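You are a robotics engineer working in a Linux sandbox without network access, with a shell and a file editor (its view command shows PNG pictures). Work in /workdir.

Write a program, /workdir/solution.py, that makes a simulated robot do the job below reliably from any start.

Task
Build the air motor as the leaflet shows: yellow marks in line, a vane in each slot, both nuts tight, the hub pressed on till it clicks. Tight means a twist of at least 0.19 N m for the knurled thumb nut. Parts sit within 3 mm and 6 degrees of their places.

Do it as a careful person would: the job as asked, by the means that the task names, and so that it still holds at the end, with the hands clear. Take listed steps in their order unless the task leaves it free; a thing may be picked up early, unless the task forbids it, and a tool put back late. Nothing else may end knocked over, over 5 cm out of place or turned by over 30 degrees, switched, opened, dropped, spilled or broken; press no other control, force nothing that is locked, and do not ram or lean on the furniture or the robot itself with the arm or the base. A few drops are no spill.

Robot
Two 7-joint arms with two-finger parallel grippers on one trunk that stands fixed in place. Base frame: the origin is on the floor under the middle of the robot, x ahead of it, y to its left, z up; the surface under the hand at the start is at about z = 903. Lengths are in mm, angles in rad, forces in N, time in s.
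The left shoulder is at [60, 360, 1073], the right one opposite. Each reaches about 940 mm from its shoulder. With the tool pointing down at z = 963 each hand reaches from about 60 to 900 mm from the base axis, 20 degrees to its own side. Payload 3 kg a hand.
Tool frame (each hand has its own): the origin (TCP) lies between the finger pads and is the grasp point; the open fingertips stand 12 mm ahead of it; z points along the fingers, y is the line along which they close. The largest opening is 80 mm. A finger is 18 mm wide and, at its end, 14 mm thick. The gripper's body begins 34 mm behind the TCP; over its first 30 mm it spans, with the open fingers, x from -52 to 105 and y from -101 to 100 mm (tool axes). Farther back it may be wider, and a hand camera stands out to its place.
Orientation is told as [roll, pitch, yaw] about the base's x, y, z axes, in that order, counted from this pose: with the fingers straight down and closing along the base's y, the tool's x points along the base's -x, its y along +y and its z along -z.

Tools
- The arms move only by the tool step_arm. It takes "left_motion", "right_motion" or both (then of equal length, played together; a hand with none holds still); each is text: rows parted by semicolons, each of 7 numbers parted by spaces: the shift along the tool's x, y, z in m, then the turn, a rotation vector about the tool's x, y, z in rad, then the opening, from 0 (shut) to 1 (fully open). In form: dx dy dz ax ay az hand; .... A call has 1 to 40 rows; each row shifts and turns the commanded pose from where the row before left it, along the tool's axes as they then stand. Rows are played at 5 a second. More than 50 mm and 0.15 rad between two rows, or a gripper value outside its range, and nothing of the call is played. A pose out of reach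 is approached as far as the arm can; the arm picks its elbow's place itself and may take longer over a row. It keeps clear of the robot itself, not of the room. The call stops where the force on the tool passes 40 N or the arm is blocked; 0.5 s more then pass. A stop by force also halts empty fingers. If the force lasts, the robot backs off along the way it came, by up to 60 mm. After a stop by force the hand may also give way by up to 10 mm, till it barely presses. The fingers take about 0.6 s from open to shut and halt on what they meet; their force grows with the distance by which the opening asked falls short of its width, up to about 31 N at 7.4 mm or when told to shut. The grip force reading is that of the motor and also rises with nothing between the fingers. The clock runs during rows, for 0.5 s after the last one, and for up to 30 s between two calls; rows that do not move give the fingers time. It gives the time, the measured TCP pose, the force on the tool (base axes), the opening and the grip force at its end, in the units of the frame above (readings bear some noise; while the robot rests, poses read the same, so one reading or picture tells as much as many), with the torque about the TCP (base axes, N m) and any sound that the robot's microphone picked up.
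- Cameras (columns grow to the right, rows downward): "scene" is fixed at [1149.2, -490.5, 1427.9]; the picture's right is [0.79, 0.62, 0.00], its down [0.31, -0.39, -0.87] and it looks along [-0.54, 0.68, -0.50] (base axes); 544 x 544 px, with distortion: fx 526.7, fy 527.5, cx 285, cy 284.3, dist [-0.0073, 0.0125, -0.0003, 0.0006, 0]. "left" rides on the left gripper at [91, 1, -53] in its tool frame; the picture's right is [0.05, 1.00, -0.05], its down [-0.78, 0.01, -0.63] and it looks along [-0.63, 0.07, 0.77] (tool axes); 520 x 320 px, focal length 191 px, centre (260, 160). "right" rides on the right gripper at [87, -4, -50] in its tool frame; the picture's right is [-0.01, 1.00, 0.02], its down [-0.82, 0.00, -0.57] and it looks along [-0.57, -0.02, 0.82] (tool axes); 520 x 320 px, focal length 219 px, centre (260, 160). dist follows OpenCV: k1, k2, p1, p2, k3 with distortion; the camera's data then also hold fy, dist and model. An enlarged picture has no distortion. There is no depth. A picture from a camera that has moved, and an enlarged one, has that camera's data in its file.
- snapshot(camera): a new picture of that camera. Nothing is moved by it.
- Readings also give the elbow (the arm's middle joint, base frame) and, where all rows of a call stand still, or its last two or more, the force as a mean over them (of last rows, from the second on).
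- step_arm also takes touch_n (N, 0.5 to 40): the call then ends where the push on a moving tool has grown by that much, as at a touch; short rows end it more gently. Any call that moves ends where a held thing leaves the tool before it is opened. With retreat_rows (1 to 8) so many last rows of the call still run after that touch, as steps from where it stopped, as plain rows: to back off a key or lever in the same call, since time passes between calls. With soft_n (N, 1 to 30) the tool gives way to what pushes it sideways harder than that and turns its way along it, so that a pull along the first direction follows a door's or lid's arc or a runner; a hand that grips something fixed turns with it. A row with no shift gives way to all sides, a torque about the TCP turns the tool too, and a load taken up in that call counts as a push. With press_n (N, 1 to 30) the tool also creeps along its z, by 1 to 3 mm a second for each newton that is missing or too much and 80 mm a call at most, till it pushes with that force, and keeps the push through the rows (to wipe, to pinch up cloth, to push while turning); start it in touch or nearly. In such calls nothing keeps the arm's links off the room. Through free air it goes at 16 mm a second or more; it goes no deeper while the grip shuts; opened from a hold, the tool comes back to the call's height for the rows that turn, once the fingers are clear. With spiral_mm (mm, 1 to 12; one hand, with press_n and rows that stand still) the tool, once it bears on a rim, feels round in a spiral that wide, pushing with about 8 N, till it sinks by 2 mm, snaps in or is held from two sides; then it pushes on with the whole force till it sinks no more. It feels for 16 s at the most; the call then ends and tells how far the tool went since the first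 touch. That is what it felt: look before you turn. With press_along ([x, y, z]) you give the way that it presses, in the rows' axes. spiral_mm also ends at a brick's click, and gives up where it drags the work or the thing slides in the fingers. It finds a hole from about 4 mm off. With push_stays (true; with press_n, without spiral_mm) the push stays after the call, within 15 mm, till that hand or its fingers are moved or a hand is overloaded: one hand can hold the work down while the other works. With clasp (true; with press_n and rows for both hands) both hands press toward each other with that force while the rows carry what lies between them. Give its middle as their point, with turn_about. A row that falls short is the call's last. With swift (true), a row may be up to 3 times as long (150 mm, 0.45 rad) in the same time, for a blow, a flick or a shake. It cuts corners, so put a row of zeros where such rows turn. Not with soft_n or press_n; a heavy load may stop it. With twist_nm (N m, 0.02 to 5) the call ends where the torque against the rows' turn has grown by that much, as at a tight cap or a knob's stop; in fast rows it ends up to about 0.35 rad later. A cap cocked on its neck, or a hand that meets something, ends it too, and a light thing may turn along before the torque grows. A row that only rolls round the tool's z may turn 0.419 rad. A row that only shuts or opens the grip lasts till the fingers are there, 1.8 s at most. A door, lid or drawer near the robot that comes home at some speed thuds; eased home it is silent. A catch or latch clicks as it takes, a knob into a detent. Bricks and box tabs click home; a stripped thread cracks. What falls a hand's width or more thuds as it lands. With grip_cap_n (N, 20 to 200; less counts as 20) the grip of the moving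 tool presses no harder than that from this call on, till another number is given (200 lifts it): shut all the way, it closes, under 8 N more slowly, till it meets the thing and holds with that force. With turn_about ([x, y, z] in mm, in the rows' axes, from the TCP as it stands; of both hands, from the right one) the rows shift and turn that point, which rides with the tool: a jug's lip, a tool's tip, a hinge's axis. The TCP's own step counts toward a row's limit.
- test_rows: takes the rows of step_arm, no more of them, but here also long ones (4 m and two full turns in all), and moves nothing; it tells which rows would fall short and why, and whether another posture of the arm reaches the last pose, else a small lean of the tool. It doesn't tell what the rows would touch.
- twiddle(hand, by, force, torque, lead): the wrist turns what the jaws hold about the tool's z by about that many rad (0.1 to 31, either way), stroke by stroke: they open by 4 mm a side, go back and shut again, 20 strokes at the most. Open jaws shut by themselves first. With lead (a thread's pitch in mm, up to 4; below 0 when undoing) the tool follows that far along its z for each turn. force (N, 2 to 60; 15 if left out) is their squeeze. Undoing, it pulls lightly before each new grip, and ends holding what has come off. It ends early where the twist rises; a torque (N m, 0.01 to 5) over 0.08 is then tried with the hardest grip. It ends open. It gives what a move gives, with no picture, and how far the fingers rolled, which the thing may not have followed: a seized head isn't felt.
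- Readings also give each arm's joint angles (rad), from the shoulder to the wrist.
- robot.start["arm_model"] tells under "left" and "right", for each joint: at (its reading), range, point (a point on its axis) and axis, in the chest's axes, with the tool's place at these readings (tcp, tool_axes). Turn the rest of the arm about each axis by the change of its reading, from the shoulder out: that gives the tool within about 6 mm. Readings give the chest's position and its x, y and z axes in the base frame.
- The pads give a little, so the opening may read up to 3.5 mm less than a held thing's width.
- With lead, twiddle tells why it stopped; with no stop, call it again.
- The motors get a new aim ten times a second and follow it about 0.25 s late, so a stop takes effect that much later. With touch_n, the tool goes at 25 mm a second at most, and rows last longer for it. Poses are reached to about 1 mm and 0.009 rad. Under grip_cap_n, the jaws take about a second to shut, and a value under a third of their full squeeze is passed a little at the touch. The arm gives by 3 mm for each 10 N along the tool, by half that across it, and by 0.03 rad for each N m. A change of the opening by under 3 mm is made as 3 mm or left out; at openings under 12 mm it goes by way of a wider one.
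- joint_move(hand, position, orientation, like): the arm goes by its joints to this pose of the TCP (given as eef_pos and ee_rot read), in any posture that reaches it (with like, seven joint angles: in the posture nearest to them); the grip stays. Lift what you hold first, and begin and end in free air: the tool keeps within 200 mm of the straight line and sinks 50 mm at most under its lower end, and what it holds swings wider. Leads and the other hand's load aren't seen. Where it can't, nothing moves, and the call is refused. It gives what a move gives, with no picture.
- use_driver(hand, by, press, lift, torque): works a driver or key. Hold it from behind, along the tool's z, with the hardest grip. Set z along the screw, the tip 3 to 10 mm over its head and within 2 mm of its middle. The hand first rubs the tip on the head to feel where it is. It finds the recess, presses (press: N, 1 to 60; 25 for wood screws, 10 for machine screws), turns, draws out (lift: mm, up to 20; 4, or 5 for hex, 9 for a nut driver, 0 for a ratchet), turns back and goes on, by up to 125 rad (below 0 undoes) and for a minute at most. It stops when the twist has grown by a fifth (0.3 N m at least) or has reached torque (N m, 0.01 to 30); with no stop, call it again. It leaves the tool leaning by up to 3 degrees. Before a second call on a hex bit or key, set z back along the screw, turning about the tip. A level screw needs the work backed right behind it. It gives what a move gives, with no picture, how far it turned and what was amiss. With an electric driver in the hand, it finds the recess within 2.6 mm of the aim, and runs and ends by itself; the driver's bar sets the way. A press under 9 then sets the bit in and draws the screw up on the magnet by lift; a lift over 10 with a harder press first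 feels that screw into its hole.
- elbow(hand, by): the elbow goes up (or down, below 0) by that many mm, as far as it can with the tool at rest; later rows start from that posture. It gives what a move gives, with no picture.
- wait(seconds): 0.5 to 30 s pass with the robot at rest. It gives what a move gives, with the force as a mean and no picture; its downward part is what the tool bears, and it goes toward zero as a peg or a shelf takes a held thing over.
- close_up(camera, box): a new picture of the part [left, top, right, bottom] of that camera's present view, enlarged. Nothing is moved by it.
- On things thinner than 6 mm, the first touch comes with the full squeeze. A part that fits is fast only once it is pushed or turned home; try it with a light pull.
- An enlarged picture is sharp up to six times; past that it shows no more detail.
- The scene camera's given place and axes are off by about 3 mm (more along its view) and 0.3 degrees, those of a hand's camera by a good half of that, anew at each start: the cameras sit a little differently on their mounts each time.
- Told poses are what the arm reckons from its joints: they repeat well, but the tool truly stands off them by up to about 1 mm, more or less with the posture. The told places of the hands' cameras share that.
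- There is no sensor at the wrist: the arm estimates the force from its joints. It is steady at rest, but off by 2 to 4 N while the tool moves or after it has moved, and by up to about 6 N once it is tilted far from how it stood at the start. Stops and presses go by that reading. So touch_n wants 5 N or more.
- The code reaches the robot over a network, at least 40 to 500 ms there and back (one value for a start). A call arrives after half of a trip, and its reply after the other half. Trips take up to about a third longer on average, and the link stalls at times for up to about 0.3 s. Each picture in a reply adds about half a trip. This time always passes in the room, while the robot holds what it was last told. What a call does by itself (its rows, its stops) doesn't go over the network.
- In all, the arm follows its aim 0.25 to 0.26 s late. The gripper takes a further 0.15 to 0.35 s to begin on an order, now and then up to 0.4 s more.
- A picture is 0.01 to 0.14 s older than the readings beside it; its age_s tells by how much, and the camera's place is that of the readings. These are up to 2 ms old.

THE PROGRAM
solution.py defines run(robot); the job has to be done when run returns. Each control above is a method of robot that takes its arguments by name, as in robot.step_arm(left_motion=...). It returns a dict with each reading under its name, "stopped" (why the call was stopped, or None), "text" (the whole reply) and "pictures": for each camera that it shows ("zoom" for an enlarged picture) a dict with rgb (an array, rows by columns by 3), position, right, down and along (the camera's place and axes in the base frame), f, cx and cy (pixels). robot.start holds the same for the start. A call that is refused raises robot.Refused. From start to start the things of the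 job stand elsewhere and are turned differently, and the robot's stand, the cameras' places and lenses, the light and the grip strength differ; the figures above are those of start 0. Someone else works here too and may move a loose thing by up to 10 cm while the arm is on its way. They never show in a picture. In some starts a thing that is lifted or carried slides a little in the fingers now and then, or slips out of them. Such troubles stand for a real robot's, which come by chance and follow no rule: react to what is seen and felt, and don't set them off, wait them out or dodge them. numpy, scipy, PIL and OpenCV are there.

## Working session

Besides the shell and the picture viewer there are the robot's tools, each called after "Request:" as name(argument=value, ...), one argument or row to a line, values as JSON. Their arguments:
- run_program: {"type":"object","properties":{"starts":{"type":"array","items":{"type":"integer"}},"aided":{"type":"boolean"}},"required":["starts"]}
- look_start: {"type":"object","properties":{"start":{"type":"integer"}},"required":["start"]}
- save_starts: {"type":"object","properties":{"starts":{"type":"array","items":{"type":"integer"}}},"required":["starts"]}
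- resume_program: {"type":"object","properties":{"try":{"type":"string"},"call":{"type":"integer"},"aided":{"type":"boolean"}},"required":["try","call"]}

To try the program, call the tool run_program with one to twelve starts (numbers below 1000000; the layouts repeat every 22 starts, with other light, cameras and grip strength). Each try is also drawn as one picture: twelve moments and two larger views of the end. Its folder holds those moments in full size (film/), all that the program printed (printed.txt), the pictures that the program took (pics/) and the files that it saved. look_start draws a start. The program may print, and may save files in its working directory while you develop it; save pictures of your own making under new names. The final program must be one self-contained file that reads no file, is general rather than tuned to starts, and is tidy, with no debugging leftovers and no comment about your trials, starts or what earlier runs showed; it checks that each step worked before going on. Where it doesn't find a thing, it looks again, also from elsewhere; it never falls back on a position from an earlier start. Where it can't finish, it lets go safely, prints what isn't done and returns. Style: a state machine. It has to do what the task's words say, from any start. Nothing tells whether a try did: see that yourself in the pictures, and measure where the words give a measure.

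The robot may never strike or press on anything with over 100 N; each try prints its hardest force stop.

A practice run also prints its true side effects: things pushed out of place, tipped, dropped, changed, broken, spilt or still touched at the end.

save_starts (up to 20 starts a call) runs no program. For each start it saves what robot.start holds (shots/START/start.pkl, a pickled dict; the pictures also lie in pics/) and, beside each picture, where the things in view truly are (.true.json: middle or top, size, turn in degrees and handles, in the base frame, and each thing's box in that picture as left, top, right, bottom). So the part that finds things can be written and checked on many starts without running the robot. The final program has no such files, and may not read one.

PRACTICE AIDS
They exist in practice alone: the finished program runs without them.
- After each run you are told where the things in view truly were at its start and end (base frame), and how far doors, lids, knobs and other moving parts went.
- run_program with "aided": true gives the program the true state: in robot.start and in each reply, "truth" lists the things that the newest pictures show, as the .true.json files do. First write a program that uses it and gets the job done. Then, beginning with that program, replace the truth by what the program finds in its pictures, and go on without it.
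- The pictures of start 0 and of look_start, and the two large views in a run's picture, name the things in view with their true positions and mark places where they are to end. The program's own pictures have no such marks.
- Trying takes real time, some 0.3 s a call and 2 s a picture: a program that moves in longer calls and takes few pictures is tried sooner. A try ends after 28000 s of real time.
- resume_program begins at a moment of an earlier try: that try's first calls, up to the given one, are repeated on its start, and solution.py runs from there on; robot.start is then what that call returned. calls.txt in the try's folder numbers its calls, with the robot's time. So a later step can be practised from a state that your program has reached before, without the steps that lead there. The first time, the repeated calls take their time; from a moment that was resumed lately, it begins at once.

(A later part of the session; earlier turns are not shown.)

```bash
cd /workdir && cat src/g_*.py
```

```text
# ---------------------------------------------------------------- finding things

# Colours against the grey board: ranges of log(red / green), log(green / blue) and log(brightness).
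PAINTS = {
    "cylinder": ((0.5, 4.0), (-0.9, 1.6), (-1.2, 2.0)),
    "plate": ((-0.15, 0.22), (-0.17, 0.25), (-0.3, 2.0)),
    "bearing": ((-0.2, 0.25), (-0.2, 0.5), (-3.0, 2.0)),
    "hub": ((0.38, 1.6), (0.08, 4.0), (-0.6, 2.0)),
    "vane": ((0.27, 0.9), (0.03, 1.3), (-1.0, 0.8)),
    "rotor": ((-0.2, 0.25), (-0.2, 0.4), (-3.0, 2.0)),
    "nut": ((-0.06, 0.45), (0.15, 1.5), (-1.2, 2.0)),
    "mark": ((-0.1, 0.55), (0.5, 4.0), (-0.5, 2.0)),
}
# How each part can lie, the likely ways and the others: turns about its x and y in degrees,
# and how far a peg or a rest may hold it above the floor.
RESTS = {
    "cylinder": ([(0, 0, 0)], [(0, 180, 0), (90, 0, 0), (-90, 0, 0), (0, 90, 0), (0, -90, 0)]),
    "plate": ([(0, 0, 5)], [(0, 0, 0), (0, 180, 2), (90, 0, 0)]),
    "bearing": ([(0, 0, 7), (0, 0, 0)], [(0, 90, 0)]),
    "hub": ([(0, 90, 0), (0, 0, 0)], [(0, 180, 0)]),
    "vane": ([(0, 0, 0)], [(90, 0, 0), (0, 90, 0)]),
    "rotor": ([(0, 0, 0), (0, 90, 0)], [(0, 28, 0)]),
    "nut": ([(0, 0, 0), (0, 48, 0), (0, 90, 0)], [(0, 180, 0)]),
}


def board_colour(bench, views):
    """The colour that the grey board has in enlarged pictures."""
    points = carry(bench.at(*BOARD_CENTRE), lattice((*BOARD_HALF * bench.size, 0), 8))
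    shown = [(view, view.project(points)) for view in views]
    return np.median(np.vstack([sample(view.rgb, pixels[None])[0, view.inside(pixels)] for view, pixels in shown]), axis=0)


def paint_map(bench, view, paint):
    """Where a view has one of the colours."""
    logs = np.log((view.rgb + 3) / (bench.grey + 3))
    tints = logs[..., 0] - logs[..., 1], logs[..., 1] - logs[..., 2], logs.max(2)
    shown = np.all([(low < tint) & (tint < high) for tint, (low, high) in zip(tints, PAINTS[paint])], axis=0)
    glare = (view.rgb.max(2) > 235) & (view.rgb.min(2) > 190) & (paint == "nut")
    return (shown | glare).astype(np.float32)


def busy_map(view, radius):
    """Where a view shows edges, or has no room between them for a disc of that many pixels."""
    smooth = np.pad((view.tensor[1:-1, 1:-1, ::2].sum(2) < 2.5).astype(np.uint8), 1)
    cramped = (cv2.distanceTransform(smooth, cv2.DIST_L2, 5) < radius).astype(np.uint8)
    return cv2.distanceTransform(cramped, cv2.DIST_L2, 5) >= radius


def mean_over_views(views, images, points):
    """The mean, over the views that show each point, of an image that goes with each view."""
    total, count = np.zeros(len(points)), np.zeros(len(points))
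    for view, image in zip(views, images):
        pixels = view.project(points)
        shown = view.inside(pixels)
        total[shown] += image[tuple(np.rint(pixels[shown]).astype(int).T[::-1])]
        count += shown
    return total / np.maximum(count, 1)


def painted(bench, views, paint, points):
    """The share of the points that show one of the colours."""
    return mean_over_views(views, [paint_map(bench, view, paint) for view in views], points).mean()


def resting(shape, attitude, point):
    """The pose with the shape's middle over a point and its lowest part at that point's height."""
    pose = placed(attitude, point - attitude[:3, :3] @ shape.middle)
    return raised(pose, point[2] - carry(pose, shape.skin)[:, 2].min())


def peaks(points, scores, apart, count):
    """The indices of the best points that lie some way apart."""
    chosen, scores = [], scores.copy()
    while len(chosen) < count and len(scores) and scores.max() > 0:
        chosen.append(scores.argmax())
        scores[np.linalg.norm(points - points[chosen[-1]], axis=1) < apart] = 0
    return chosen


def twisted(shape, pose, twists):
    return [turned(pose, twist, carry(pose, shape.middle)) for twist in twists]


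def hunt(shape, poses, views, moves, slack, others=()):
    """Among the shifts of the given poses, the one whose edges meet the pictures' best."""
    scores = np.array([scan(shape, pose, moves, views, slack, others) for pose in poses])
    which, move = np.unravel_index(scores.argmax(), scores.shape)
    return shift(*moves[move]) @ poses[which]


def attitudes_of(kind):
    """The ways in which a part can lie, the upright one first."""
    angles = sorted({rest[:2] for rests in RESTS[kind] for rest in rests}, key=lambda pair: (np.hypot(*pair), pair))
    return [turn(*np.radians(pair)) for pair in angles]


def settled(bench, thing):
    """The pose into which a thing that was let go will have tipped."""
    up = max((attitude[2, :3] for attitude in attitudes_of(thing.kind)), key=lambda axis: axis @ thing.pose[2, :3])
    pose = turned(thing.pose, np.cross(thing.pose[:3, :3] @ up, UP) * (up[2] > 0.9))
    return resting(thing.shape, pose, np.r_[carry(pose, thing.shape.middle)[:2], bench.floor(thing.middle)])


def stereo(one, other):
    """Points on whatever has texture, from two wide views taken a short way apart."""
    baseline = other.eye - one.eye
    across = unit(np.cross(one.pose[:3, 2], baseline))
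    grid = lattice((300, 380), 1).reshape(601, 761, 2) / one.focal
    rays = grid @ [across, unit(baseline)] + np.cross(unit(baseline), across)
    pixels = [view.project(view.eye + 1000 * rays) for view in (one, other)]
    images = [sample(160 * np.sqrt(view.rgb / np.median(view.rgb)), where).clip(0, 255).astype(np.uint8)
              for view, where in zip((one, other), pixels)]
    matcher = cv2.StereoSGBM_create(0, 112, 7, 600, 4000, disp12MaxDiff=1, uniquenessRatio=15,
                                    speckleWindowSize=150, speckleRange=1)
    parallax = matcher.compute(*images) / 16
    textured = np.abs(cv2.Scharr(images[0], cv2.CV_32F, 1, 0, scale=1 / 32)).max(2) > 2
    keep = (parallax > 5) & textured & one.inside(pixels[0], 6)
    points = one.eye + rays[keep] * (one.focal * length(baseline) / parallax[keep])[:, None]
    points = points[other.inside(other.project(points), 6) & one.unscreened(points) & other.unscreened(points)]
    cells, counts = np.unique(np.rint(points / 5), axis=0, return_counts=True)
    return 5 * cells[counts > 1]


def find_base(views):
    """The best fit of the motor's base: a light deck with a yellow mark on a dark foot."""
    shape = kit_shapes(1.0)["base"]
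    middle = np.mean([view.eye for view in views], axis=0) * [1, 1, 0] + [250, 0, TABLE_HEIGHT + BOARD_THICKNESS]
    spots = middle + lattice((300, 600, 0), 4)
    lights = [np.log(view.rgb.mean(2) + 3) for view in views]
    yellows = [cv2.dilate(np.log((view.rgb[..., :2].min(2) + 20) / (view.rgb[..., 2] + 20)), np.ones((7, 7))) for view in views]
    deck = [(x, y, DECK) for x in (-28, 28) for y in (-14, 14)]
    foot = [(x, y, 16) for x in (-70, 70) for y in (-30, 30)] + [(x, -40, 16) for x in (-30, 30)]
    guesses = []
    for attitude in spins(60):
        near = spots[mean_over_views(views, yellows, spots + carry(attitude, (0, -38, 16))) > 0.25]
        light, dark = ([mean_over_views(views, lights, near + p) for p in carry(attitude, probes)] for probes in (deck, foot))
        contrast = np.min(light, axis=0) - np.max(dark, axis=0)
        guesses += [(contrast[k], placed(attitude, near[k])) for k in peaks(near, contrast, 40, 2)]
    fits = []
    for _, guess in sorted(guesses, key=lambda entry: -entry[0])[:8]:
        guess = hunt(shape, twisted(shape, guess, lattice((0, 0, 0.16), 0.05)), views, lattice((12, 12, 16), 4), 3.0)
        fits.append(fit(shape, guess, views, (8, 8, 8, 0, 0, 0.1), widths=(4, 2.5, 1.5, 1), size_spread=0.05))
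    return max(fits, key=lambda found: found.support, default=None)


def inner_points(shape, count):
    """Points spread a little way inside a shape's surface."""
    skin = shape.skin[np.linspace(0, len(shape.skin) - 1, count).astype(int)]
    return shape.middle + 0.8 * (skin - shape.middle)


def ribbing(view, pose, block):
    """From 0 to 1, how clearly the near side of a rod shows ribs along its axis."""
    points = np.vstack([carry(pose, ring(block.radius, z)) for z in np.linspace(block.low + 2.5, block.high - 2.5, 3)])
    outward = np.tile(ring(1, 0) @ pose[:3, :3].T, (3, 1))
    facing = np.maximum((outward * unit(view.eye - points)).sum(1), 0) ** 2
    pixels = view.project(points)
    run = unit(view.project(points + pose[:3, 2]) - pixels)
    tensor = sample(cv2.blur(view.tensor, (5, 5)), pixels[None])[0]
    return np.average(view.edge_strength(tensor, run[:, 1], -run[:, 0])[1], weights=facing + 1e-9)


class Finder:
    """Looks for one kind of part in a set of views."""

    def __init__(self, bench, kind, views, centre, without=None):
        self.bench, self.kind, self.shape, self.views = bench, kind, bench.shapes[kind], views
        self.without = without
        self.others = [(thing.shape, thing.pose) for thing in bench.things if thing is not without and thing.merit > SURE]
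        self.masks = {view: paint_map(bench, view, kind) * busy_map(view, 0.6 * self.shape.reach * view.pixels_per_mm(centre))
                      for view in views}

    def ranking(self, points):
        """For each point, the views' numbers in the order of how large and how whole they show a part there."""
        merits = []
        for view in self.views:
            pixels, scale = view.project(points), view.pixels_per_mm(points)
            merits.append(np.minimum(np.minimum(pixels, view.size - pixels).min(-1), scale * self.shape.reach))
        return np.argsort(merits, axis=0)[::-1].T

    def fill(self, views, points):
        """The share of each row of points at which the views show something of the right colour."""
        share = mean_over_views(views, [self.masks[view] for view in views], points.reshape(-1, 3))
        return np.minimum(share.reshape(points.shape[:-1]).mean(-1) / (0.7 if self.kind in ("cylinder", "vane") else 0.9), 1)

    def room(self, points):
        """How far each point lies outside the things that are known."""
        return np.min([block.distance(carry(inverse(pose), points)) for shape, pose in self.others for block in shape.blocks], axis=0)

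    def guesses(self, spots, attitude, count):
        """Rough poses, with their scores, in which the part would rest on one of the spots."""
        shape = self.shape
        middles = spots + carry(resting(shape, attitude, np.zeros(3)), shape.middle)
        window = (int(shape.reach * self.views[0].pixels_per_mm(spots.mean(0))) + 1,) * 2
        middles = middles[mean_over_views(self.views, [cv2.blur(self.masks[view], window) for view in self.views], middles) > 0.15]
        middles = middles[self.room(middles) > 1]
        upright = abs(attitude[2, 2]) > 0.99
        turns = spins(1 if upright and self.kind in ("bearing", "nut") else 48 if shape.reach > 35 else 24)
        turns = turns[:len(turns) // 2] if upright and self.kind in ("plate", "rotor", "vane") else turns
        poses = turns @ attitude @ shift(*-shape.middle)
        scores = np.zeros((len(middles), len(poses)))
        patches = np.c_[self.ranking(middles)[:, :2], np.rint((middles - spots.mean(0))[:, :2] / 130)].astype(int)
        for patch in np.unique(patches, axis=0):
            inside = np.flatnonzero((patches == patch).all(1))
            centre, views = middles[inside].mean(0), [self.views[k] for k in patch[:2]]
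            for k, pose in enumerate(poses):
                fill = self.fill(views, middles[inside, None] + carry(pose, inner_points(shape, 16)))
                filled = inside[fill > 0.65]
                if len(filled):
                    edges = scan(shape, shift(*centre) @ pose, middles[filled] - centre, views, 1.2 + shape.reach / 40,
                                 step=2.0 if shape.reach < 35 else 5.0)
                    scores[filled, k] = edges * fill[fill > 0.65]
        return [(scores[k].max(), shift(*middles[k]) @ poses[scores[k].argmax()])
                for k in peaks(middles, scores.max(1), 0.5 * shape.reach, count)]

    def rate(self, guess):
        """The thing that fits best near a pose. Its merit tells how well edges, colours and the floor bear it out."""
        bench, kind, shape = self.bench, self.kind, self.shape
        views = [self.views[k] for k in self.ranking(carry(guess, shape.middle))[:3]]
        others = self.others + [(VANE_HOLDER, guess)] * int(kind == "vane" and tilt_of(guess) < 0.3)
        found = fit(shape, guess, views, (3, 3, 3, 0.15, 0.15, 0.2), others, widths=(2.0, 1.2, 0.6, 0.3))
        if kind in ("rotor", "hub"):
            twists = np.radians(np.arange(0, 120, 7.5))[:, None] * found.pose[:3, 2]
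            guess = hunt(shape, twisted(shape, found.pose, twists), views, lattice((2, 2, 2), 1), 1.0)
            found = fit(shape, guess, views, (2, 2, 2, 0.1, 0.1, 0.1), others, widths=(1.5, 0.8, 0.4, 0.3))
        thing = Thing(kind, shape, found.pose)
        if kind in ("vane", "bearing") and found.pose[2, 2] < 0:
            thing.pose = found.pose @ shift(z=shape.height) @ turn(x=np.pi)
        sunk = np.percentile(bench.floor(thing.skin) - thing.skin[:, 2], 98)
        inner = carry(thing.pose, inner_points(shape, 100))
        thing.merit = found.support * self.fill(views, inner) * np.clip(1.2 - 0.1 * sunk, 0.3, 1) * np.mean(self.room(inner) > -1)
        tilt = tilt_of(thing.pose)
        if tilt > 2:
            thing.merit *= 0.87
        elif kind == "cylinder":
            mark = carry(thing.pose, (lattice((2, 1, 0), 1) + (0, -25.8, 39.7)) * bench.size)
            thing.merit *= 0.75 + 0.25 * painted(bench, views, "mark", mark)
        elif kind == "vane" and tilt > 1:
            ends = carry(thing.pose, np.array([4, -4, shape.height - 4, shape.height + 4])[:, None] * UP)
            colours = np.log(sample(views[0].rgb, views[0].project(ends)[None])[0] + 10)
            thing.merit *= np.clip(5 * np.abs(colours[::2] - colours[1::2]).max(1).min(), 0.4, 1)
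        elif kind == "nut":
            thing.merit *= 1 + np.sin(tilt) * (np.mean([ribbing(view, thing.pose, shape.blocks[0]) for view in views[:2]]) - 0.25)
        return thing

    def find(self, area, count, anyhow, poses=()):
        """Up to count things within an area or near the given poses, the best first.

        With anyhow, they may also lie in unlikely ways and on top of other things.
        """
        bench, shape, (likely, unlikely) = self.bench, self.shape, RESTS[self.kind]
        spots = area.spots(1.5 + shape.reach / 30) * [1, 1, 0]
        edge = bench.beyond_board(spots)
        tops = Relief(bench, area.centre[:3, 3], length(area.half) + 5, 4.0, self.without, cluttered=False).under(spots)
        spots = np.vstack([spots[edge < 10] + bench.board_top * UP, spots[edge > -5] + bench.table_top * UP,
                           tops[(tops[:, 2] > bench.board_top + 5) & anyhow]])
        guesses = [guess for about_x, about_y, prop in likely + unlikely * anyhow
                   for guess in self.guesses(spots + prop * bench.size * UP, turn(*np.radians([about_x, about_y])), 2 * count)]
        guesses = [*poses, *(pose for _, pose in sorted(guesses, key=lambda entry: -entry[0])[:3 * count + 3])]
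        if self.kind == "cylinder":
            guesses += [guess @ BACKWARD for guess in guesses]
        elif self.kind == "rotor":
            body = shape.blocks[0]
            guesses += [guess @ shift(z=body.low + body.high) @ DOWN for guess in guesses if tilt_of(guess) > 1]
        things = [self.rate(guess) for guess in guesses]
        return distinct(things)[:count]


def distinct(things):
    """Finds of one kind without their doubles, the best first."""
    chosen = []
    for thing in sorted(things, key=lambda entry: -entry.merit):
        if all(length(thing.middle - other.middle) > 0.6 * thing.shape.reach for other in chosen):
            chosen.append(thing)
    return chosen


def take_stock(bench, area, tiles, sought):
    """Renew the finds within an area. The kind that is sought may lie in any way."""
    bench.leads = [thing for thing in bench.leads if not area.holds(thing.middle)]
    for kind, count in KIT.items():
        if len(bench.fitted(kind)) == count:
            continue
        spare = 2 if bench.shapes[kind].reach > 30 else 8
        finds = Finder(bench, kind, tiles, area.centre[:3, 3]).find(area, count + spare, kind == sought)
        for thing in finds:
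            thing.merit *= 0.6 ** sum(dud.kind == kind and length(dud.middle - thing.middle) < 8 for dud in bench.duds)
        finds += [thing for thing in bench.leads if thing.kind == kind]
        bench.leads = [thing for thing in bench.leads if thing.kind != kind] + distinct(finds)


def tall_bodies(bench, cloud):
    """The points of large things beside the board. These are seen only in part, so they are made higher and deeper."""
    heights, edge = cloud[:, 2] - bench.floor(cloud), bench.beyond_board(cloud)
    cloud = apart_from(bench.things, cloud[(heights > 24) & (heights < 300) & (edge > -15) & (edge < 450)])
    if not len(cloud):
        return cloud
    cells = tuple(((cloud - cloud.min(0)) // 10).astype(int).T)
    filled = np.zeros(np.max(cells, axis=1) + 1, bool)
    filled[cells] = True
    bodies = ndimage.label(filled, np.ones((3, 3, 3)))[0]
    cloud = cloud[np.bincount(bodies.ravel())[bodies[cells]] > 50]
    grown = [cloud + share * (cloud[:, 2:] - bench.table_top - 24) * (UP + bench.base.pose[:3, 1]) + aside
             for share in (0, 0.08, 0.16, 0.24) for aside in lattice((5, 5, 0), 5)[::2]]
    return 5 * np.unique(np.rint(np.vstack(grown) / 5), axis=0)


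def map_clutter(bench, area, tiles, cloud):
    """Add the tall things round an area, and renew what shows on the board within it."""
    spots = area.spots(3)
    spots = spots[bench.beyond_board(spots) < -6]
    busy = [cv2.dilate((view.tensor[..., ::2].sum(2) > 12).astype(np.float32), np.ones((9, 9))) for view in tiles]
    smudges = spots[mean_over_views(tiles, busy, spots) > 0.7] + SMUDGE * UP
    bench.smudges = np.vstack([bench.smudges[~area.holds(bench.smudges)], smudges])
    bench.tall = np.unique(np.vstack([bench.tall, tall_bodies(bench, cloud)]), axis=0)
```

```bash
cd /workdir && cat src/h_*.py
```

```text
# ---------------------------------------------------------------- the job


class State(Enum):
    RISE = auto()
    FIND_BASE = auto()
    SURVEY = auto()
    INSPECT = auto()
    PLAN = auto()
    TURN_ROTOR = auto()
    GRASP = auto()
    CARRY = auto()
    SET_DOWN = auto()
    INSERT = auto()
    PRESS = auto()
    TIGHTEN = auto()
    CHECK = auto()
    RECOVER = auto()
    WITHDRAW = auto()
    END = auto()


# How often a state may be entered for one part before the job is given up.
PATIENCE = {state: 8 for state in State} | {State.INSPECT: 36, State.PLAN: 16, State.GRASP: 12, State.CARRY: 12,
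                                            State.PRESS: 4, State.WITHDRAW: 3}


@dataclass
class Step:
    """One part of the leaflet. Heights are nominal ones above the board."""
    name: str
    kind: str
    seat: float
    entry: float  # the part is brought in above this height
    short: tuple  # how far above its seat it may be let go, the better ones first
    leeway: float  # how much higher still it may stop and yet have entered
    straddle: int  # the opening with which the fingertips press on it
    finish: State = None


STEPS = [
    Step("lower bearing", "bearing", DECK - POCKET_DEPTH, DECK, (4.8, 6.5), 2.5, 16, State.PRESS),
    Step("rotor", "rotor", ROTOR_FOOT, DECK, (0,), 1.5, 0),
    Step("cylinder", "cylinder", DECK, SHAFT_TOP, (0, 5, 10), 3.0, 40),
    *(Step(f"vane {k}", "vane", DECK, SHAFT_TOP, (10, 13, 18), 5.0, 0) for k in (1, 2, 3, 4)),
    Step("end plate", "plate", CYLINDER_TOP, SHAFT_TOP, (0, 4), 3.0, 30),
    Step("upper bearing", "bearing", PLATE_TOP - POCKET_DEPTH, SHAFT_TOP, (4.8, 8), 18.0, 17, State.PRESS),
    *(Step(f"nut {k}", "nut", PLATE_TOP, SHAFT_TOP, (0,), 10.5, 0, State.TIGHTEN) for k in (1, 2)),
    Step("hub", "hub", SHAFT_TOP - HUB_BORE, SHAFT_TOP, (0,), 9.0, 0, State.PRESS),
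]
CRAMPED = 0.15  # the cost from which a slot is turned to a better place before its vane goes in
PRESS_FORCE, NUT_TORQUE, NUT_TURNS = 30, 0.28, 7


class Assembly:
    """The state machine: each state is a method that returns the next state."""

    def __init__(self, robot):
        self.robot = robot
        self.arms = [Arm(robot, name) for name in ("left", "right")]
        self.arm, self.out = self.arms[0], list(self.arms)
        self.todo = list(STEPS)
        self.state, self.retry, self.visits = State.RISE, State.RISE, Counter()
        self.bench = self.area = self.thing = self.way = self.held = self.goal = None
        self.finished = self.doubted = False

    def run(self):
        while self.state is not State.END:
            leaving = self.state is State.WITHDRAW
            self.visits[self.state] += 1
            if self.visits[self.state] > PATIENCE[self.state]:
                self.state = State.END if leaving else State.WITHDRAW
                continue
            try:
                self.state = getattr(self, self.state.name.lower())()
            except (Setback, self.robot.Refused) as setback:
                print(f"Setback in {self.state.name}: {setback}")
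                self.state = State.WITHDRAW if leaving else State.RECOVER
        print("Not done: " + ", ".join(step.name for step in self.todo) if self.todo else "The air motor is built.")

    @property
    def step(self):
        return self.todo[0]

    # ------------------------------------------------------------ moves that several states share

    def use(self, arm):
        """Work with this arm from now on, with the other one out of the way."""
        for other in self.out:
            if other is not arm:
                self.park(other)
        self.arm, self.out = arm, [arm]
        return arm

    def park(self, arm):
        pose = shift(400, 450 * arm.side, ALOFT) @ DOWN
        travel(self.bench, arm, pose, arm.chain.postures([pose])[0][0])

    def overlook(self, eye):
        """Bring the camera of the nearer arm as close as can be to a place high above the bench."""
        arm = self.use(self.arms[int(eye[1, 3] < 0)])
        tool = eye @ CROSSWISE @ DOWN @ turn(y=0.2) @ shift(*-arm.mount[:3, 3])
        inward = unit(arm.chain.shoulder - tool[:3, 3]) * [1, 1, 0]
        poses = [shift(*back * inward) @ tool for back in range(0, 400, 20)]
        joints, reached = arm.chain.postures(poses)
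        arm.opening = WIDEST
        travel(self.bench, arm, poses[reached.argmax()], joints[reached.argmax()])
        return arm

    def look(self, point, span, distance=155.0, count=2):
        """Close views of a point from several sides, as far as a camera can be brought there."""
        views, arms = [], self.arms
        for _ in range(count):
            arm, reach = plan_look(self.bench, arms, self.arm, self.thing, point, distance, views)
            if np.isfinite(reach.cost):
                self.use(arm).opening = WIDEST
                travel(self.bench, arm, reach.pose, reach.joints)
                views.append(arm.close_view(point, span))
                arms = [arm]
        return views

    def hover_over(self, pose, depth, opening):
        """Bring a hand, as upright as can be, over a place on the motor; return its pose at the place itself."""
        leans = np.radians([0, 2, -2, 4, -4, 8, -8, 12, -12, 16, -16])
        tools = np.vstack([pose @ spins(36) @ DOWN @ turn(y=lean) @ shift(z=-depth) for lean in leans])
        site = Site(self.bench, pose[:3, 3], self.thing)
        costs = site.crowding(raised(tools, 3), opening) + 3 * np.abs(leans).repeat(36)
        arm, reach = min(((arm, site.best_reach(arm, tools, costs + 0.2 * (arm is not self.arm), HOVER))
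                          for arm in self.arms), key=lambda way: way[1].cost)
        if np.isinf(reach.cost):
            raise Setback("no hand can be brought over the part")
        self.use(arm).opening = opening
        travel(self.bench, arm, raised(reach.pose, HOVER), reach.joints)
        return shift(*carry(self.sight_motor(), pose[:3, 3]) - pose[:3, 3]) @ reach.pose

    def stroke(self, tool):
        """How far back and how far on, clockwise, the hand is free to turn about the upright line through its TCP."""
        arm, angles = self.arm, lattice((5.0,), 0.1)
        poses = np.array([turned(tool, -angle * UP) for angle in angles])
        free = arm.chain.solve(poses, arm.joints + angles * np.eye(7)[6])[1]
        free &= np.isfinite(Site(self.bench, tool[:3, 3], self.thing).crowding(raised(poses, 3), 16))
        barred = angles[~free, 0]
        back = barred[barred < 0].max(initial=-4.5) + 0.1
        return back, min(barred[barred > 0].min(initial=4.5) - 0.1, back + 4.4)

    def let_go(self):
        self.held = None
        self.arm.set_opening(self.way.grip.release)
        self.arm.lift(HOVER + 10)

    def lay_down(self, tool):
        """Lower the held part till it stands, and leave it there."""
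        self.arm.feel_down(tool)
        self.thing.pose = self.arm.pose @ self.held
        self.thing.pose = settled(self.bench, self.thing)
        self.let_go()

    def put_back(self):
        self.thing.pose = self.arm.pose @ self.held
        travel(self.bench, self.arm, raised(self.way.pick.pose, 2 * HOVER), self.way.pick.joints, self.thing)
        self.lay_down(self.way.pick.pose)

    def search(self, point=None):
        """Have the next survey cover the surroundings of a point, or else the whole bench."""
        bench, self.retry = self.bench, State.SURVEY
        if point is None:
            self.area = Area(bench.at(0, -5), (340, 205))
        else:
            self.area = Area(placed(bench.base.pose, (*point[:2], bench.board_top)), (165, 145))
        return State.SURVEY

    # ------------------------------------------------------------ measurements that several states share

    def gripping(self):
        width = self.way.grip.width
        return -min(4, 0.7 * width) < self.arm.width - width < 3.5

    def measure_held(self, *guesses):
        """See how the part sits between the fingers."""
        if not self.gripping():
            raise Setback("the part is not between the fingers")
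        arm, thing, depth = self.arm, self.thing, self.way.grip.depth
        shape, others, guesses = thing.shape, self.bench.others(thing), [*guesses, self.held]
        views = [arm.close_view(carry(arm.pose @ guesses[0], shape.middle), 2.2 * shape.reach + 15)]
        poses = [arm.pose @ shift(z=depth) @ turn(y=swing) @ shift(z=-depth) @ guess
                 for guess in guesses for swing in np.radians(np.arange(-36, 37, 4))]
        slid = hunt(shape, poses, views, lattice((6, 0, 9), 1.2) @ arm.pose[:3, :3].T, 1.0, others)
        fits = [fit(shape, pose, views, (1.0, 0.4, 0.5, 0.04, 0.05, 0.02), others, axes=arm.pose)
                for pose in (slid, *arm.pose @ guesses)]
        found = max(fits, key=lambda entry: entry.support - 0.05 * (entry is fits[0]))
        if found.support < 0.4:
            raise Setback("the part sits badly between the fingers")
        thing.pose, self.held = found.pose, inverse(arm.pose) @ found.pose

    def sight_motor(self, views=None):
        """Make the motor fit the views, or a picture taken from here; return the small change."""
        bench = self.bench
        top = [thing for thing in bench.built if thing.kind in ("base", "cylinder", "plate") and thing is not self.thing][-1]
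        views = views or [self.arm.close_view(top.middle, 120)]
        found = fit(top.shape, top.pose, views, (0.6, 0.6, 0.2 * len(views) ** 2, 0, 0, 0.004), bench.others(top))
        change = found.pose @ inverse(top.pose) if found.support > 0.5 else np.eye(4)
        for thing in bench.built:
            thing.pose = change @ thing.pose
        return change

    def spin_rotor(self, angle):
        for thing in self.bench.fitted("rotor") + self.bench.fitted("vane"):
            thing.pose = turned(thing.pose, angle * UP, self.bench.base.pose[:3, 3])

    def sight_rotor(self):
        """See how the slots stand now; return the change that makes the rotor fit this picture."""
        bench = self.bench
        rotor = bench.fitted("rotor")[0]
        view = self.arm.close_view(bench.at(z=CYLINDER_TOP + 8)[:3, 3], 70)
        others, before = bench.others(rotor), rotor.pose
        poses = twisted(rotor.shape, before, lattice((0, 0, 0.78), 0.052))
        pose = hunt(rotor.shape, poses, [view], lattice((1.7, 1.7, 0), 0.8), 0.8, others)
        found = fit(rotor.shape, pose, [view], (0.7, 0.7, 0.2, 0.004, 0.004, 0.05), others)
        self.spin_rotor(turn_between(before, found.pose)[2])
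        return found.pose @ inverse(before)

    def seats(self):
        """The free places of the present part, each with a cost. Vanes have most room far from the mark."""
        bench, step = self.bench, self.step
        if step.kind == "vane":
            first = yaw_of(bench.fitted("rotor")[0].pose[:3, 0]) - yaw_of(bench.base.pose[:3, 0])
            seats = [(bench.at(z=step.seat) @ turn(z=angle) @ shift((VANE_RADIUS + np.sin(angle)) * bench.size),
                      1 - np.sin(angle)) for angle in first + np.arange(4) * np.pi / 2]
        else:
            seats = [(bench.at(x, 0, step.seat), 0) for x in ((-STUD_X, STUD_X) if step.kind == "nut" else (0,))]
        return [(seat, cost) for seat, cost in seats
                if all(length((seat - thing.pose)[:3, 3]) > 10 for thing in bench.fitted(step.kind))]

    def goals(self):
        step = self.step
        ways = [(raised(pose, short), cost + 0.1 * (short - step.short[0]))
                for seat, cost in self.seats() if cost < CRAMPED
                for pose in likenesses(step.kind, seat) for short in step.short]
        poses, costs = map(np.array, zip(*ways))
        rise = (step.entry - step.seat) * self.bench.size - step.short[0] + 10
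        return Goals(poses, costs, rise, True, np.radians(17) if step.kind in ("nut", "hub") else STEEPEST_LEAN)

    # ------------------------------------------------------------ the states

    def rise(self):
        """Lift both hands over the bench and see how their cameras sit."""
        for arm in self.arms:
            ahead = 540 - 20 * self.visits[State.RISE]
            arm.go(raised(arm.aim, max(ALOFT - arm.pose[2, 3], 0)), shift(ahead, 190 * arm.side, ALOFT) @ DOWN)
            arm.calibrate()
        return State.FIND_BASE

    def find_base(self):
        """Find the motor's base and the kit's size, from another place at each attempt."""
        self.retry, self.out = State.FIND_BASE, list(self.arms)
        ahead, aside = ((520, 190), (620, 150), (560, 330), (440, 150))[(self.visits[State.FIND_BASE] - 1) % 4]
        for arm in self.arms:
            arm.go(raised(arm.aim, ALOFT - arm.pose[2, 3]), shift(ahead, aside * arm.side, ALOFT) @ DOWN)
        found = find_base([arm.wide_view() for arm in self.arms])
        if not found or found.support < 0.4:
            raise Setback("the motor's base is not in sight")
        self.bench, self.arm = Bench(found.pose, found.size), self.arms[int(found.pose[1, 3] < 0)]
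        views = self.look(self.bench.at(z=40)[:3, 3], 160, 190, 3)
        base = self.bench.base
        poses = twisted(base.shape, base.pose, lattice((0, 0, 0.03), 0.015))
        pose = hunt(base.shape, poses, views, lattice((6, 6, 9), 1.5), 1.5)
        found = fit(base.shape, pose, views, (4, 4, 4, 0, 0, 0.05), widths=(2, 1, 0.5, 0.3, 0.2), size_spread=0.03)
        if found.support < 0.45:
            raise Setback("what seemed to be the motor's base is something else")
        self.bench = Bench(found.pose, found.size * self.bench.size)
        return self.search()

    def survey(self):
        """Look over an area from a row of places, for the parts and for what stands in the way."""
        bench, centre, (wide, deep) = self.bench, self.area.centre, self.area.half
        tiles, cloud, first = [], [], bench.grey is None
        for k, x in enumerate(self.arm.side * spread_over(40 - wide, wide - 40, 125), self.visits[State.SURVEY]):
            arm = self.overlook(centre @ shift(x, -115 - 50 * (k % 2), 385))
            view = arm.wide_view()
            tiles += [arm.close_view(carry(centre, (x, y, 0)), 175) for y in spread_over(80 - deep, deep - 80, 135)]
            arm.go(shift(-35, -35 * np.sign(x or 1)) @ arm.aim)
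            cloud.append(stereo(view, arm.wide_view()))
        if first:
            bench.grey = board_colour(bench, tiles)
        take_stock(bench, self.area, tiles, None if first else self.step.kind)
        map_clutter(bench, self.area, tiles, np.vstack(cloud))
        return State.INSPECT

    def inspect(self):
        """See from close by whether the likeliest find is the part, and how it lies."""
        bench, kind, self.retry = self.bench, self.step.kind, State.INSPECT
        looks = self.visits[State.INSPECT]
        if not bench.likeliest(kind) or looks % 12 == 0:
            return self.search()
        self.thing = thing = min(bench.likeliest(kind), key=lambda lead: lead.refusals)
        views = self.look(thing.middle, 2 * thing.shape.reach + 35)
        finds = views and Finder(bench, kind, views, thing.middle, thing).find(
            Area(shift(*thing.middle), (10, 10)), 1, True, [thing.pose])
        merit = finds[0].merit if finds else 0.0
        if merit > max(SURE - 0.012 * looks, 0.5):
            thing.pose, thing.merit = finds[0].pose, 1.0
            bench.tall = apart_from([thing], bench.tall)
            return State.PLAN
        gone = merit < 0.42 and (thing.merit == 1 or thing.merit > 0.55 and not self.visits[State.SURVEY])
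        thing.merit = 0.5 * min(merit, thing.merit)
        bench.duds.append(Thing(kind, thing.shape, thing.pose))
        return self.search(thing.middle) if gone else State.INSPECT

    def plan(self):
        """Choose arm and grip. If none takes the part straight to its seat, it is first set down in a better way."""
        bench, thing = self.bench, self.thing
        if min(cost for _, cost in self.seats()) > CRAMPED:
            return State.TURN_ROTOR
        planner = Planner(bench, self.arms, thing)
        self.way = planner.plan(self.goals())
        for attitude in attitudes_of(thing.kind):
            if not self.way:
                ways = map(planner.plan, resting_places(bench, self.arms, thing, attitude))
                self.way = min(filter(None, ways), key=lambda way: way.cost, default=None)
        if not self.way:
            thing.refusals += 1
            raise Setback("no hand can take the part")
        return State.GRASP

    def turn_rotor(self):
        """Turn the rotor by its shaft till an empty slot faces away from the mark."""
        bench, vane = self.bench, self.thing
        self.thing = bench.fitted("rotor")[0]
        slot = min(self.seats(), key=lambda entry: entry[1])[0]
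        angle = wrapped(yaw_of(bench.base.pose[:3, 1]) - yaw_of(slot[:3, 0]))
        tool = self.hover_over(bench.at(z=SHAFT_TOP - 10), 0, 22)
        self.arm.feel_down(tool, pace=4)
        self.arm.twiddle(by=-angle, force=10)
        self.spin_rotor(angle)
        self.arm.lift(HOVER + 10)
        self.sight_rotor()
        self.thing = vane
        return State.PLAN

    def grasp(self):
        """Take the part, if it still lies where it was seen."""
        bench, thing, way = self.bench, self.thing, self.way
        arm = self.use(way.arm)
        arm.opening = way.grip.opening
        travel(bench, arm, raised(way.pick.pose, HOVER), way.pick.joints)
        view = arm.close_view(thing.middle, 2 * thing.shape.reach + 15)
        found = fit(thing.shape, thing.pose, [view], (0.5, 0.5, 0.15, 0.005, 0.005, 0.01), bench.others(thing))
        if found.support < 0.38:
            raise Setback("the part is not where it was")
        tool, thing.pose = found.pose @ inverse(thing.pose) @ way.pick.pose, found.pose
        if arm.feel_down(tool) > 3:
            thing.refusals += 1
            raise Setback("the fingers met something on their way down")
        arm.set_opening(0)
        if not self.gripping():
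            raise Setback("the fingers missed the part")
        self.held = inverse(arm.pose) @ thing.pose
        arm.lift(HOVER)
        self.measure_held(inverse(way.likeness @ way.grip.pose))
        return State.CARRY

    def carry(self):
        """Bring the part over its place or, if that cannot be done or has failed twice, over a free spot."""
        bench, arm, thing, way = self.bench, self.arm, self.thing, self.way
        way.offers += 1
        spots = (goals for attitude in attitudes_of(thing.kind) for goals in resting_places(bench, [arm], thing, attitude))
        for goals in itertools.chain([way.goals] * (way.offers < 3), spots):
            reach, rise = plan_delivery(bench, arm, thing, self.held @ way.likeness, way.grip.release, goals)
            if np.isfinite(reach.cost):
                self.goal, thing.pose = reach.pose @ self.held, arm.pose @ self.held
                travel(bench, arm, raised(reach.pose, rise), reach.joints, thing)
                self.measure_held()
                if gap(self.goal @ inverse(self.held), reach.pose) > 8:
                    return State.CARRY
                return State.INSERT if goals.on_motor else State.SET_DOWN
        self.put_back()
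        return State.INSPECT

    def set_down(self):
        """Leave the part on a free spot, to take it anew."""
        self.lay_down(raised(self.goal @ inverse(self.held), -0.5))
        return State.INSPECT

    def insert(self):
        """Line the part up by a last picture and lower it, feeling for the way in if it stops short."""
        arm, step, clicks = self.arm, self.step, self.arm.clicks
        goal = (self.sight_rotor() if step.kind == "vane" else self.sight_motor()) @ self.goal
        tool = goal @ inverse(self.held)
        arm.go(raised(tool, arm.aim[2, 3] - tool[2, 3] - 3), pace=3)
        left = arm.feel_down(tool)
        if left > step.leeway:
            arm.push_down(10, spiral_mm=3)
            left = arm.pose[2, 3] - tool[2, 3]
        if left > step.leeway and arm.feel_down(raised(arm.aim, -left)) > step.leeway:
            raise Setback("the part did not go in")
        seat = min(self.seats(), key=lambda entry: length((entry[0] - goal)[:2, 3]))[0]
        self.thing.pose, self.retry = placed(goal, seat[:3, 3]), State.CHECK
        self.bench.leads.remove(self.thing)
        self.bench.built.append(self.thing)
        self.finished = not step.finish or step.kind == "hub" and arm.clicks > clicks
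        if step.kind != "hub":
            self.let_go()
        return step.finish or State.CHECK

    def press(self):
        """Press the part home, in the grip if it is still held and else with the fingertips."""
        thing, clicks = self.thing, sum(arm.clicks for arm in self.arms)
        if self.held is None:
            tool = self.hover_over(raised(thing.pose, thing.shape.height), FINGERTIP, self.step.straddle)
            self.arm.feel_down(tool, pace=3)
        else:
            tool = raised(self.arm.aim, (thing.pose - self.arm.aim @ self.held)[2, 3])
        self.arm.move(raised(tool, -24), pace=1, touch_n=PRESS_FORCE + self.visits[State.PRESS] - 1)
        self.finished |= thing.kind != "hub" or sum(arm.clicks for arm in self.arms) > clicks
        if self.held is None:
            self.arm.lift(HOVER + 10)
        else:
            self.let_go()
        return State.CHECK

    def tighten(self):
        """Run the nut down its stud stroke by stroke, till it twice withstands a slow turn with the full twist."""
        nut, firm = self.thing, 0
        loose = round(2 * nut.shape.blocks[0].radius + 5.3)
        tool = self.hover_over(raised(nut.pose, nut.shape.height), 0, loose)
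        arm = self.arm
        if arm.feel_down(tool) > 3:
            raise Setback("the fingers did not get round the nut")
        back, on = self.stroke(tool)
        middle = turned(tool, -(back + on) / 2 * UP)
        for _ in range(int(2 * np.pi * NUT_TURNS / max(on - back, 1)) + 2):
            arm.opening = loose
            arm.spin(turn_between(middle, arm.aim)[2] - (on - back) / 2)
            arm.go(turned(tool, -back * UP))
            arm.opening = 0
            firm = 0 if arm.spin(0.17, 0.03, twist_nm=NUT_TORQUE) else firm + 1
            if firm == 2:
                self.finished = True
                break
            if not firm:
                arm.spin(on - back - 0.17, twist_nm=1.5 * NUT_TORQUE)
        arm.set_opening(loose)
        arm.lift(HOVER + 10)
        return State.CHECK

    def check(self):
        """See that the part is in its place and all the way down."""
        bench, thing, step = self.bench, self.thing, self.step
        shape, top, again = thing.shape, thing.shape.height * UP, self.doubted
        views = self.look(carry(thing.pose, top), 115, count=2 + again)
        self.sight_motor(views)
        seat, others = thing.pose, bench.others(thing)
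        poses = twisted(shape, seat, lattice((0, 0, 1.05 * (thing.kind in ("rotor", "hub"))), 0.08))
        pose = hunt(shape, poses, views, lattice((2, 2, 9), 1) + 9 * UP, 1.0, others)
        found = fit(shape, pose, views, (0.7, 0.7, 1, 0.02, 0.02, 0.05), others)
        face = carry(found.pose, shape.skin[shape.skin[:, 2] > shape.height - 0.5] * [0.8, 0.8, 1])
        missing = painted(bench, views, thing.kind, face) < 0.3 or found.support < (0.25 if thing.kind == "vane" else 0.4)
        self.doubted = missing and not again
        if self.doubted:
            return State.CHECK
        if missing:
            bench.built.remove(thing)
            self.search(thing.middle)
            raise Setback("the part is not in its place")
        proud = (carry(found.pose, top) - carry(seat, top))[2]
        if not self.finished or proud > (1.2 if self.visits[State.CHECK] < 3 else 2.5):
            return step.finish or State.PRESS
        if thing.kind == "rotor":
            thing.pose = turned(thing.pose, turn_between(thing.pose, found.pose) * UP)
        self.todo.pop(0)
        self.visits.clear()
        return State.INSPECT if self.todo else State.WITHDRAW

    def recover(self):
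        """Get the hand clear. A held part is offered once more, or put back; one that slipped out is looked for."""
        arm = self.arm
        if self.held is not None and not self.gripping():
            self.held = None
            if self.retry is not State.CHECK:
                self.thing.merit, back = 0.0, (self.way.pick.pose - arm.pose)[:3, 3] * [1, 1, 0]
                self.search(arm.pose[:3, 3] + min(length(back), 50) * unit(back))
        if arm.opening == 0 and self.way and (self.held is None or self.retry is State.CHECK):
            self.held = None
            arm.set_opening(min(arm.width + 10, WIDEST))
        arm.move(raised(arm.aim, np.clip(ALOFT - arm.pose[2, 3], 0, HOVER)), pace=7)
        if self.held is not None:
            if self.way.offers < 4:
                return State.CARRY
            self.put_back()
        return self.retry

    def withdraw(self):
        """Let go of whatever is held and take the hands away."""
        if self.held is not None and self.visits[State.WITHDRAW] == 1:
            self.put_back()
        elif self.held is not None:
            self.lay_down(raised(self.arm.aim, self.bench.table_top - self.arm.aim[2, 3]))
        for arm in self.out if self.bench else ():
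            self.park(arm)
        return State.END


def run(robot):
    Assembly(robot).run()
```

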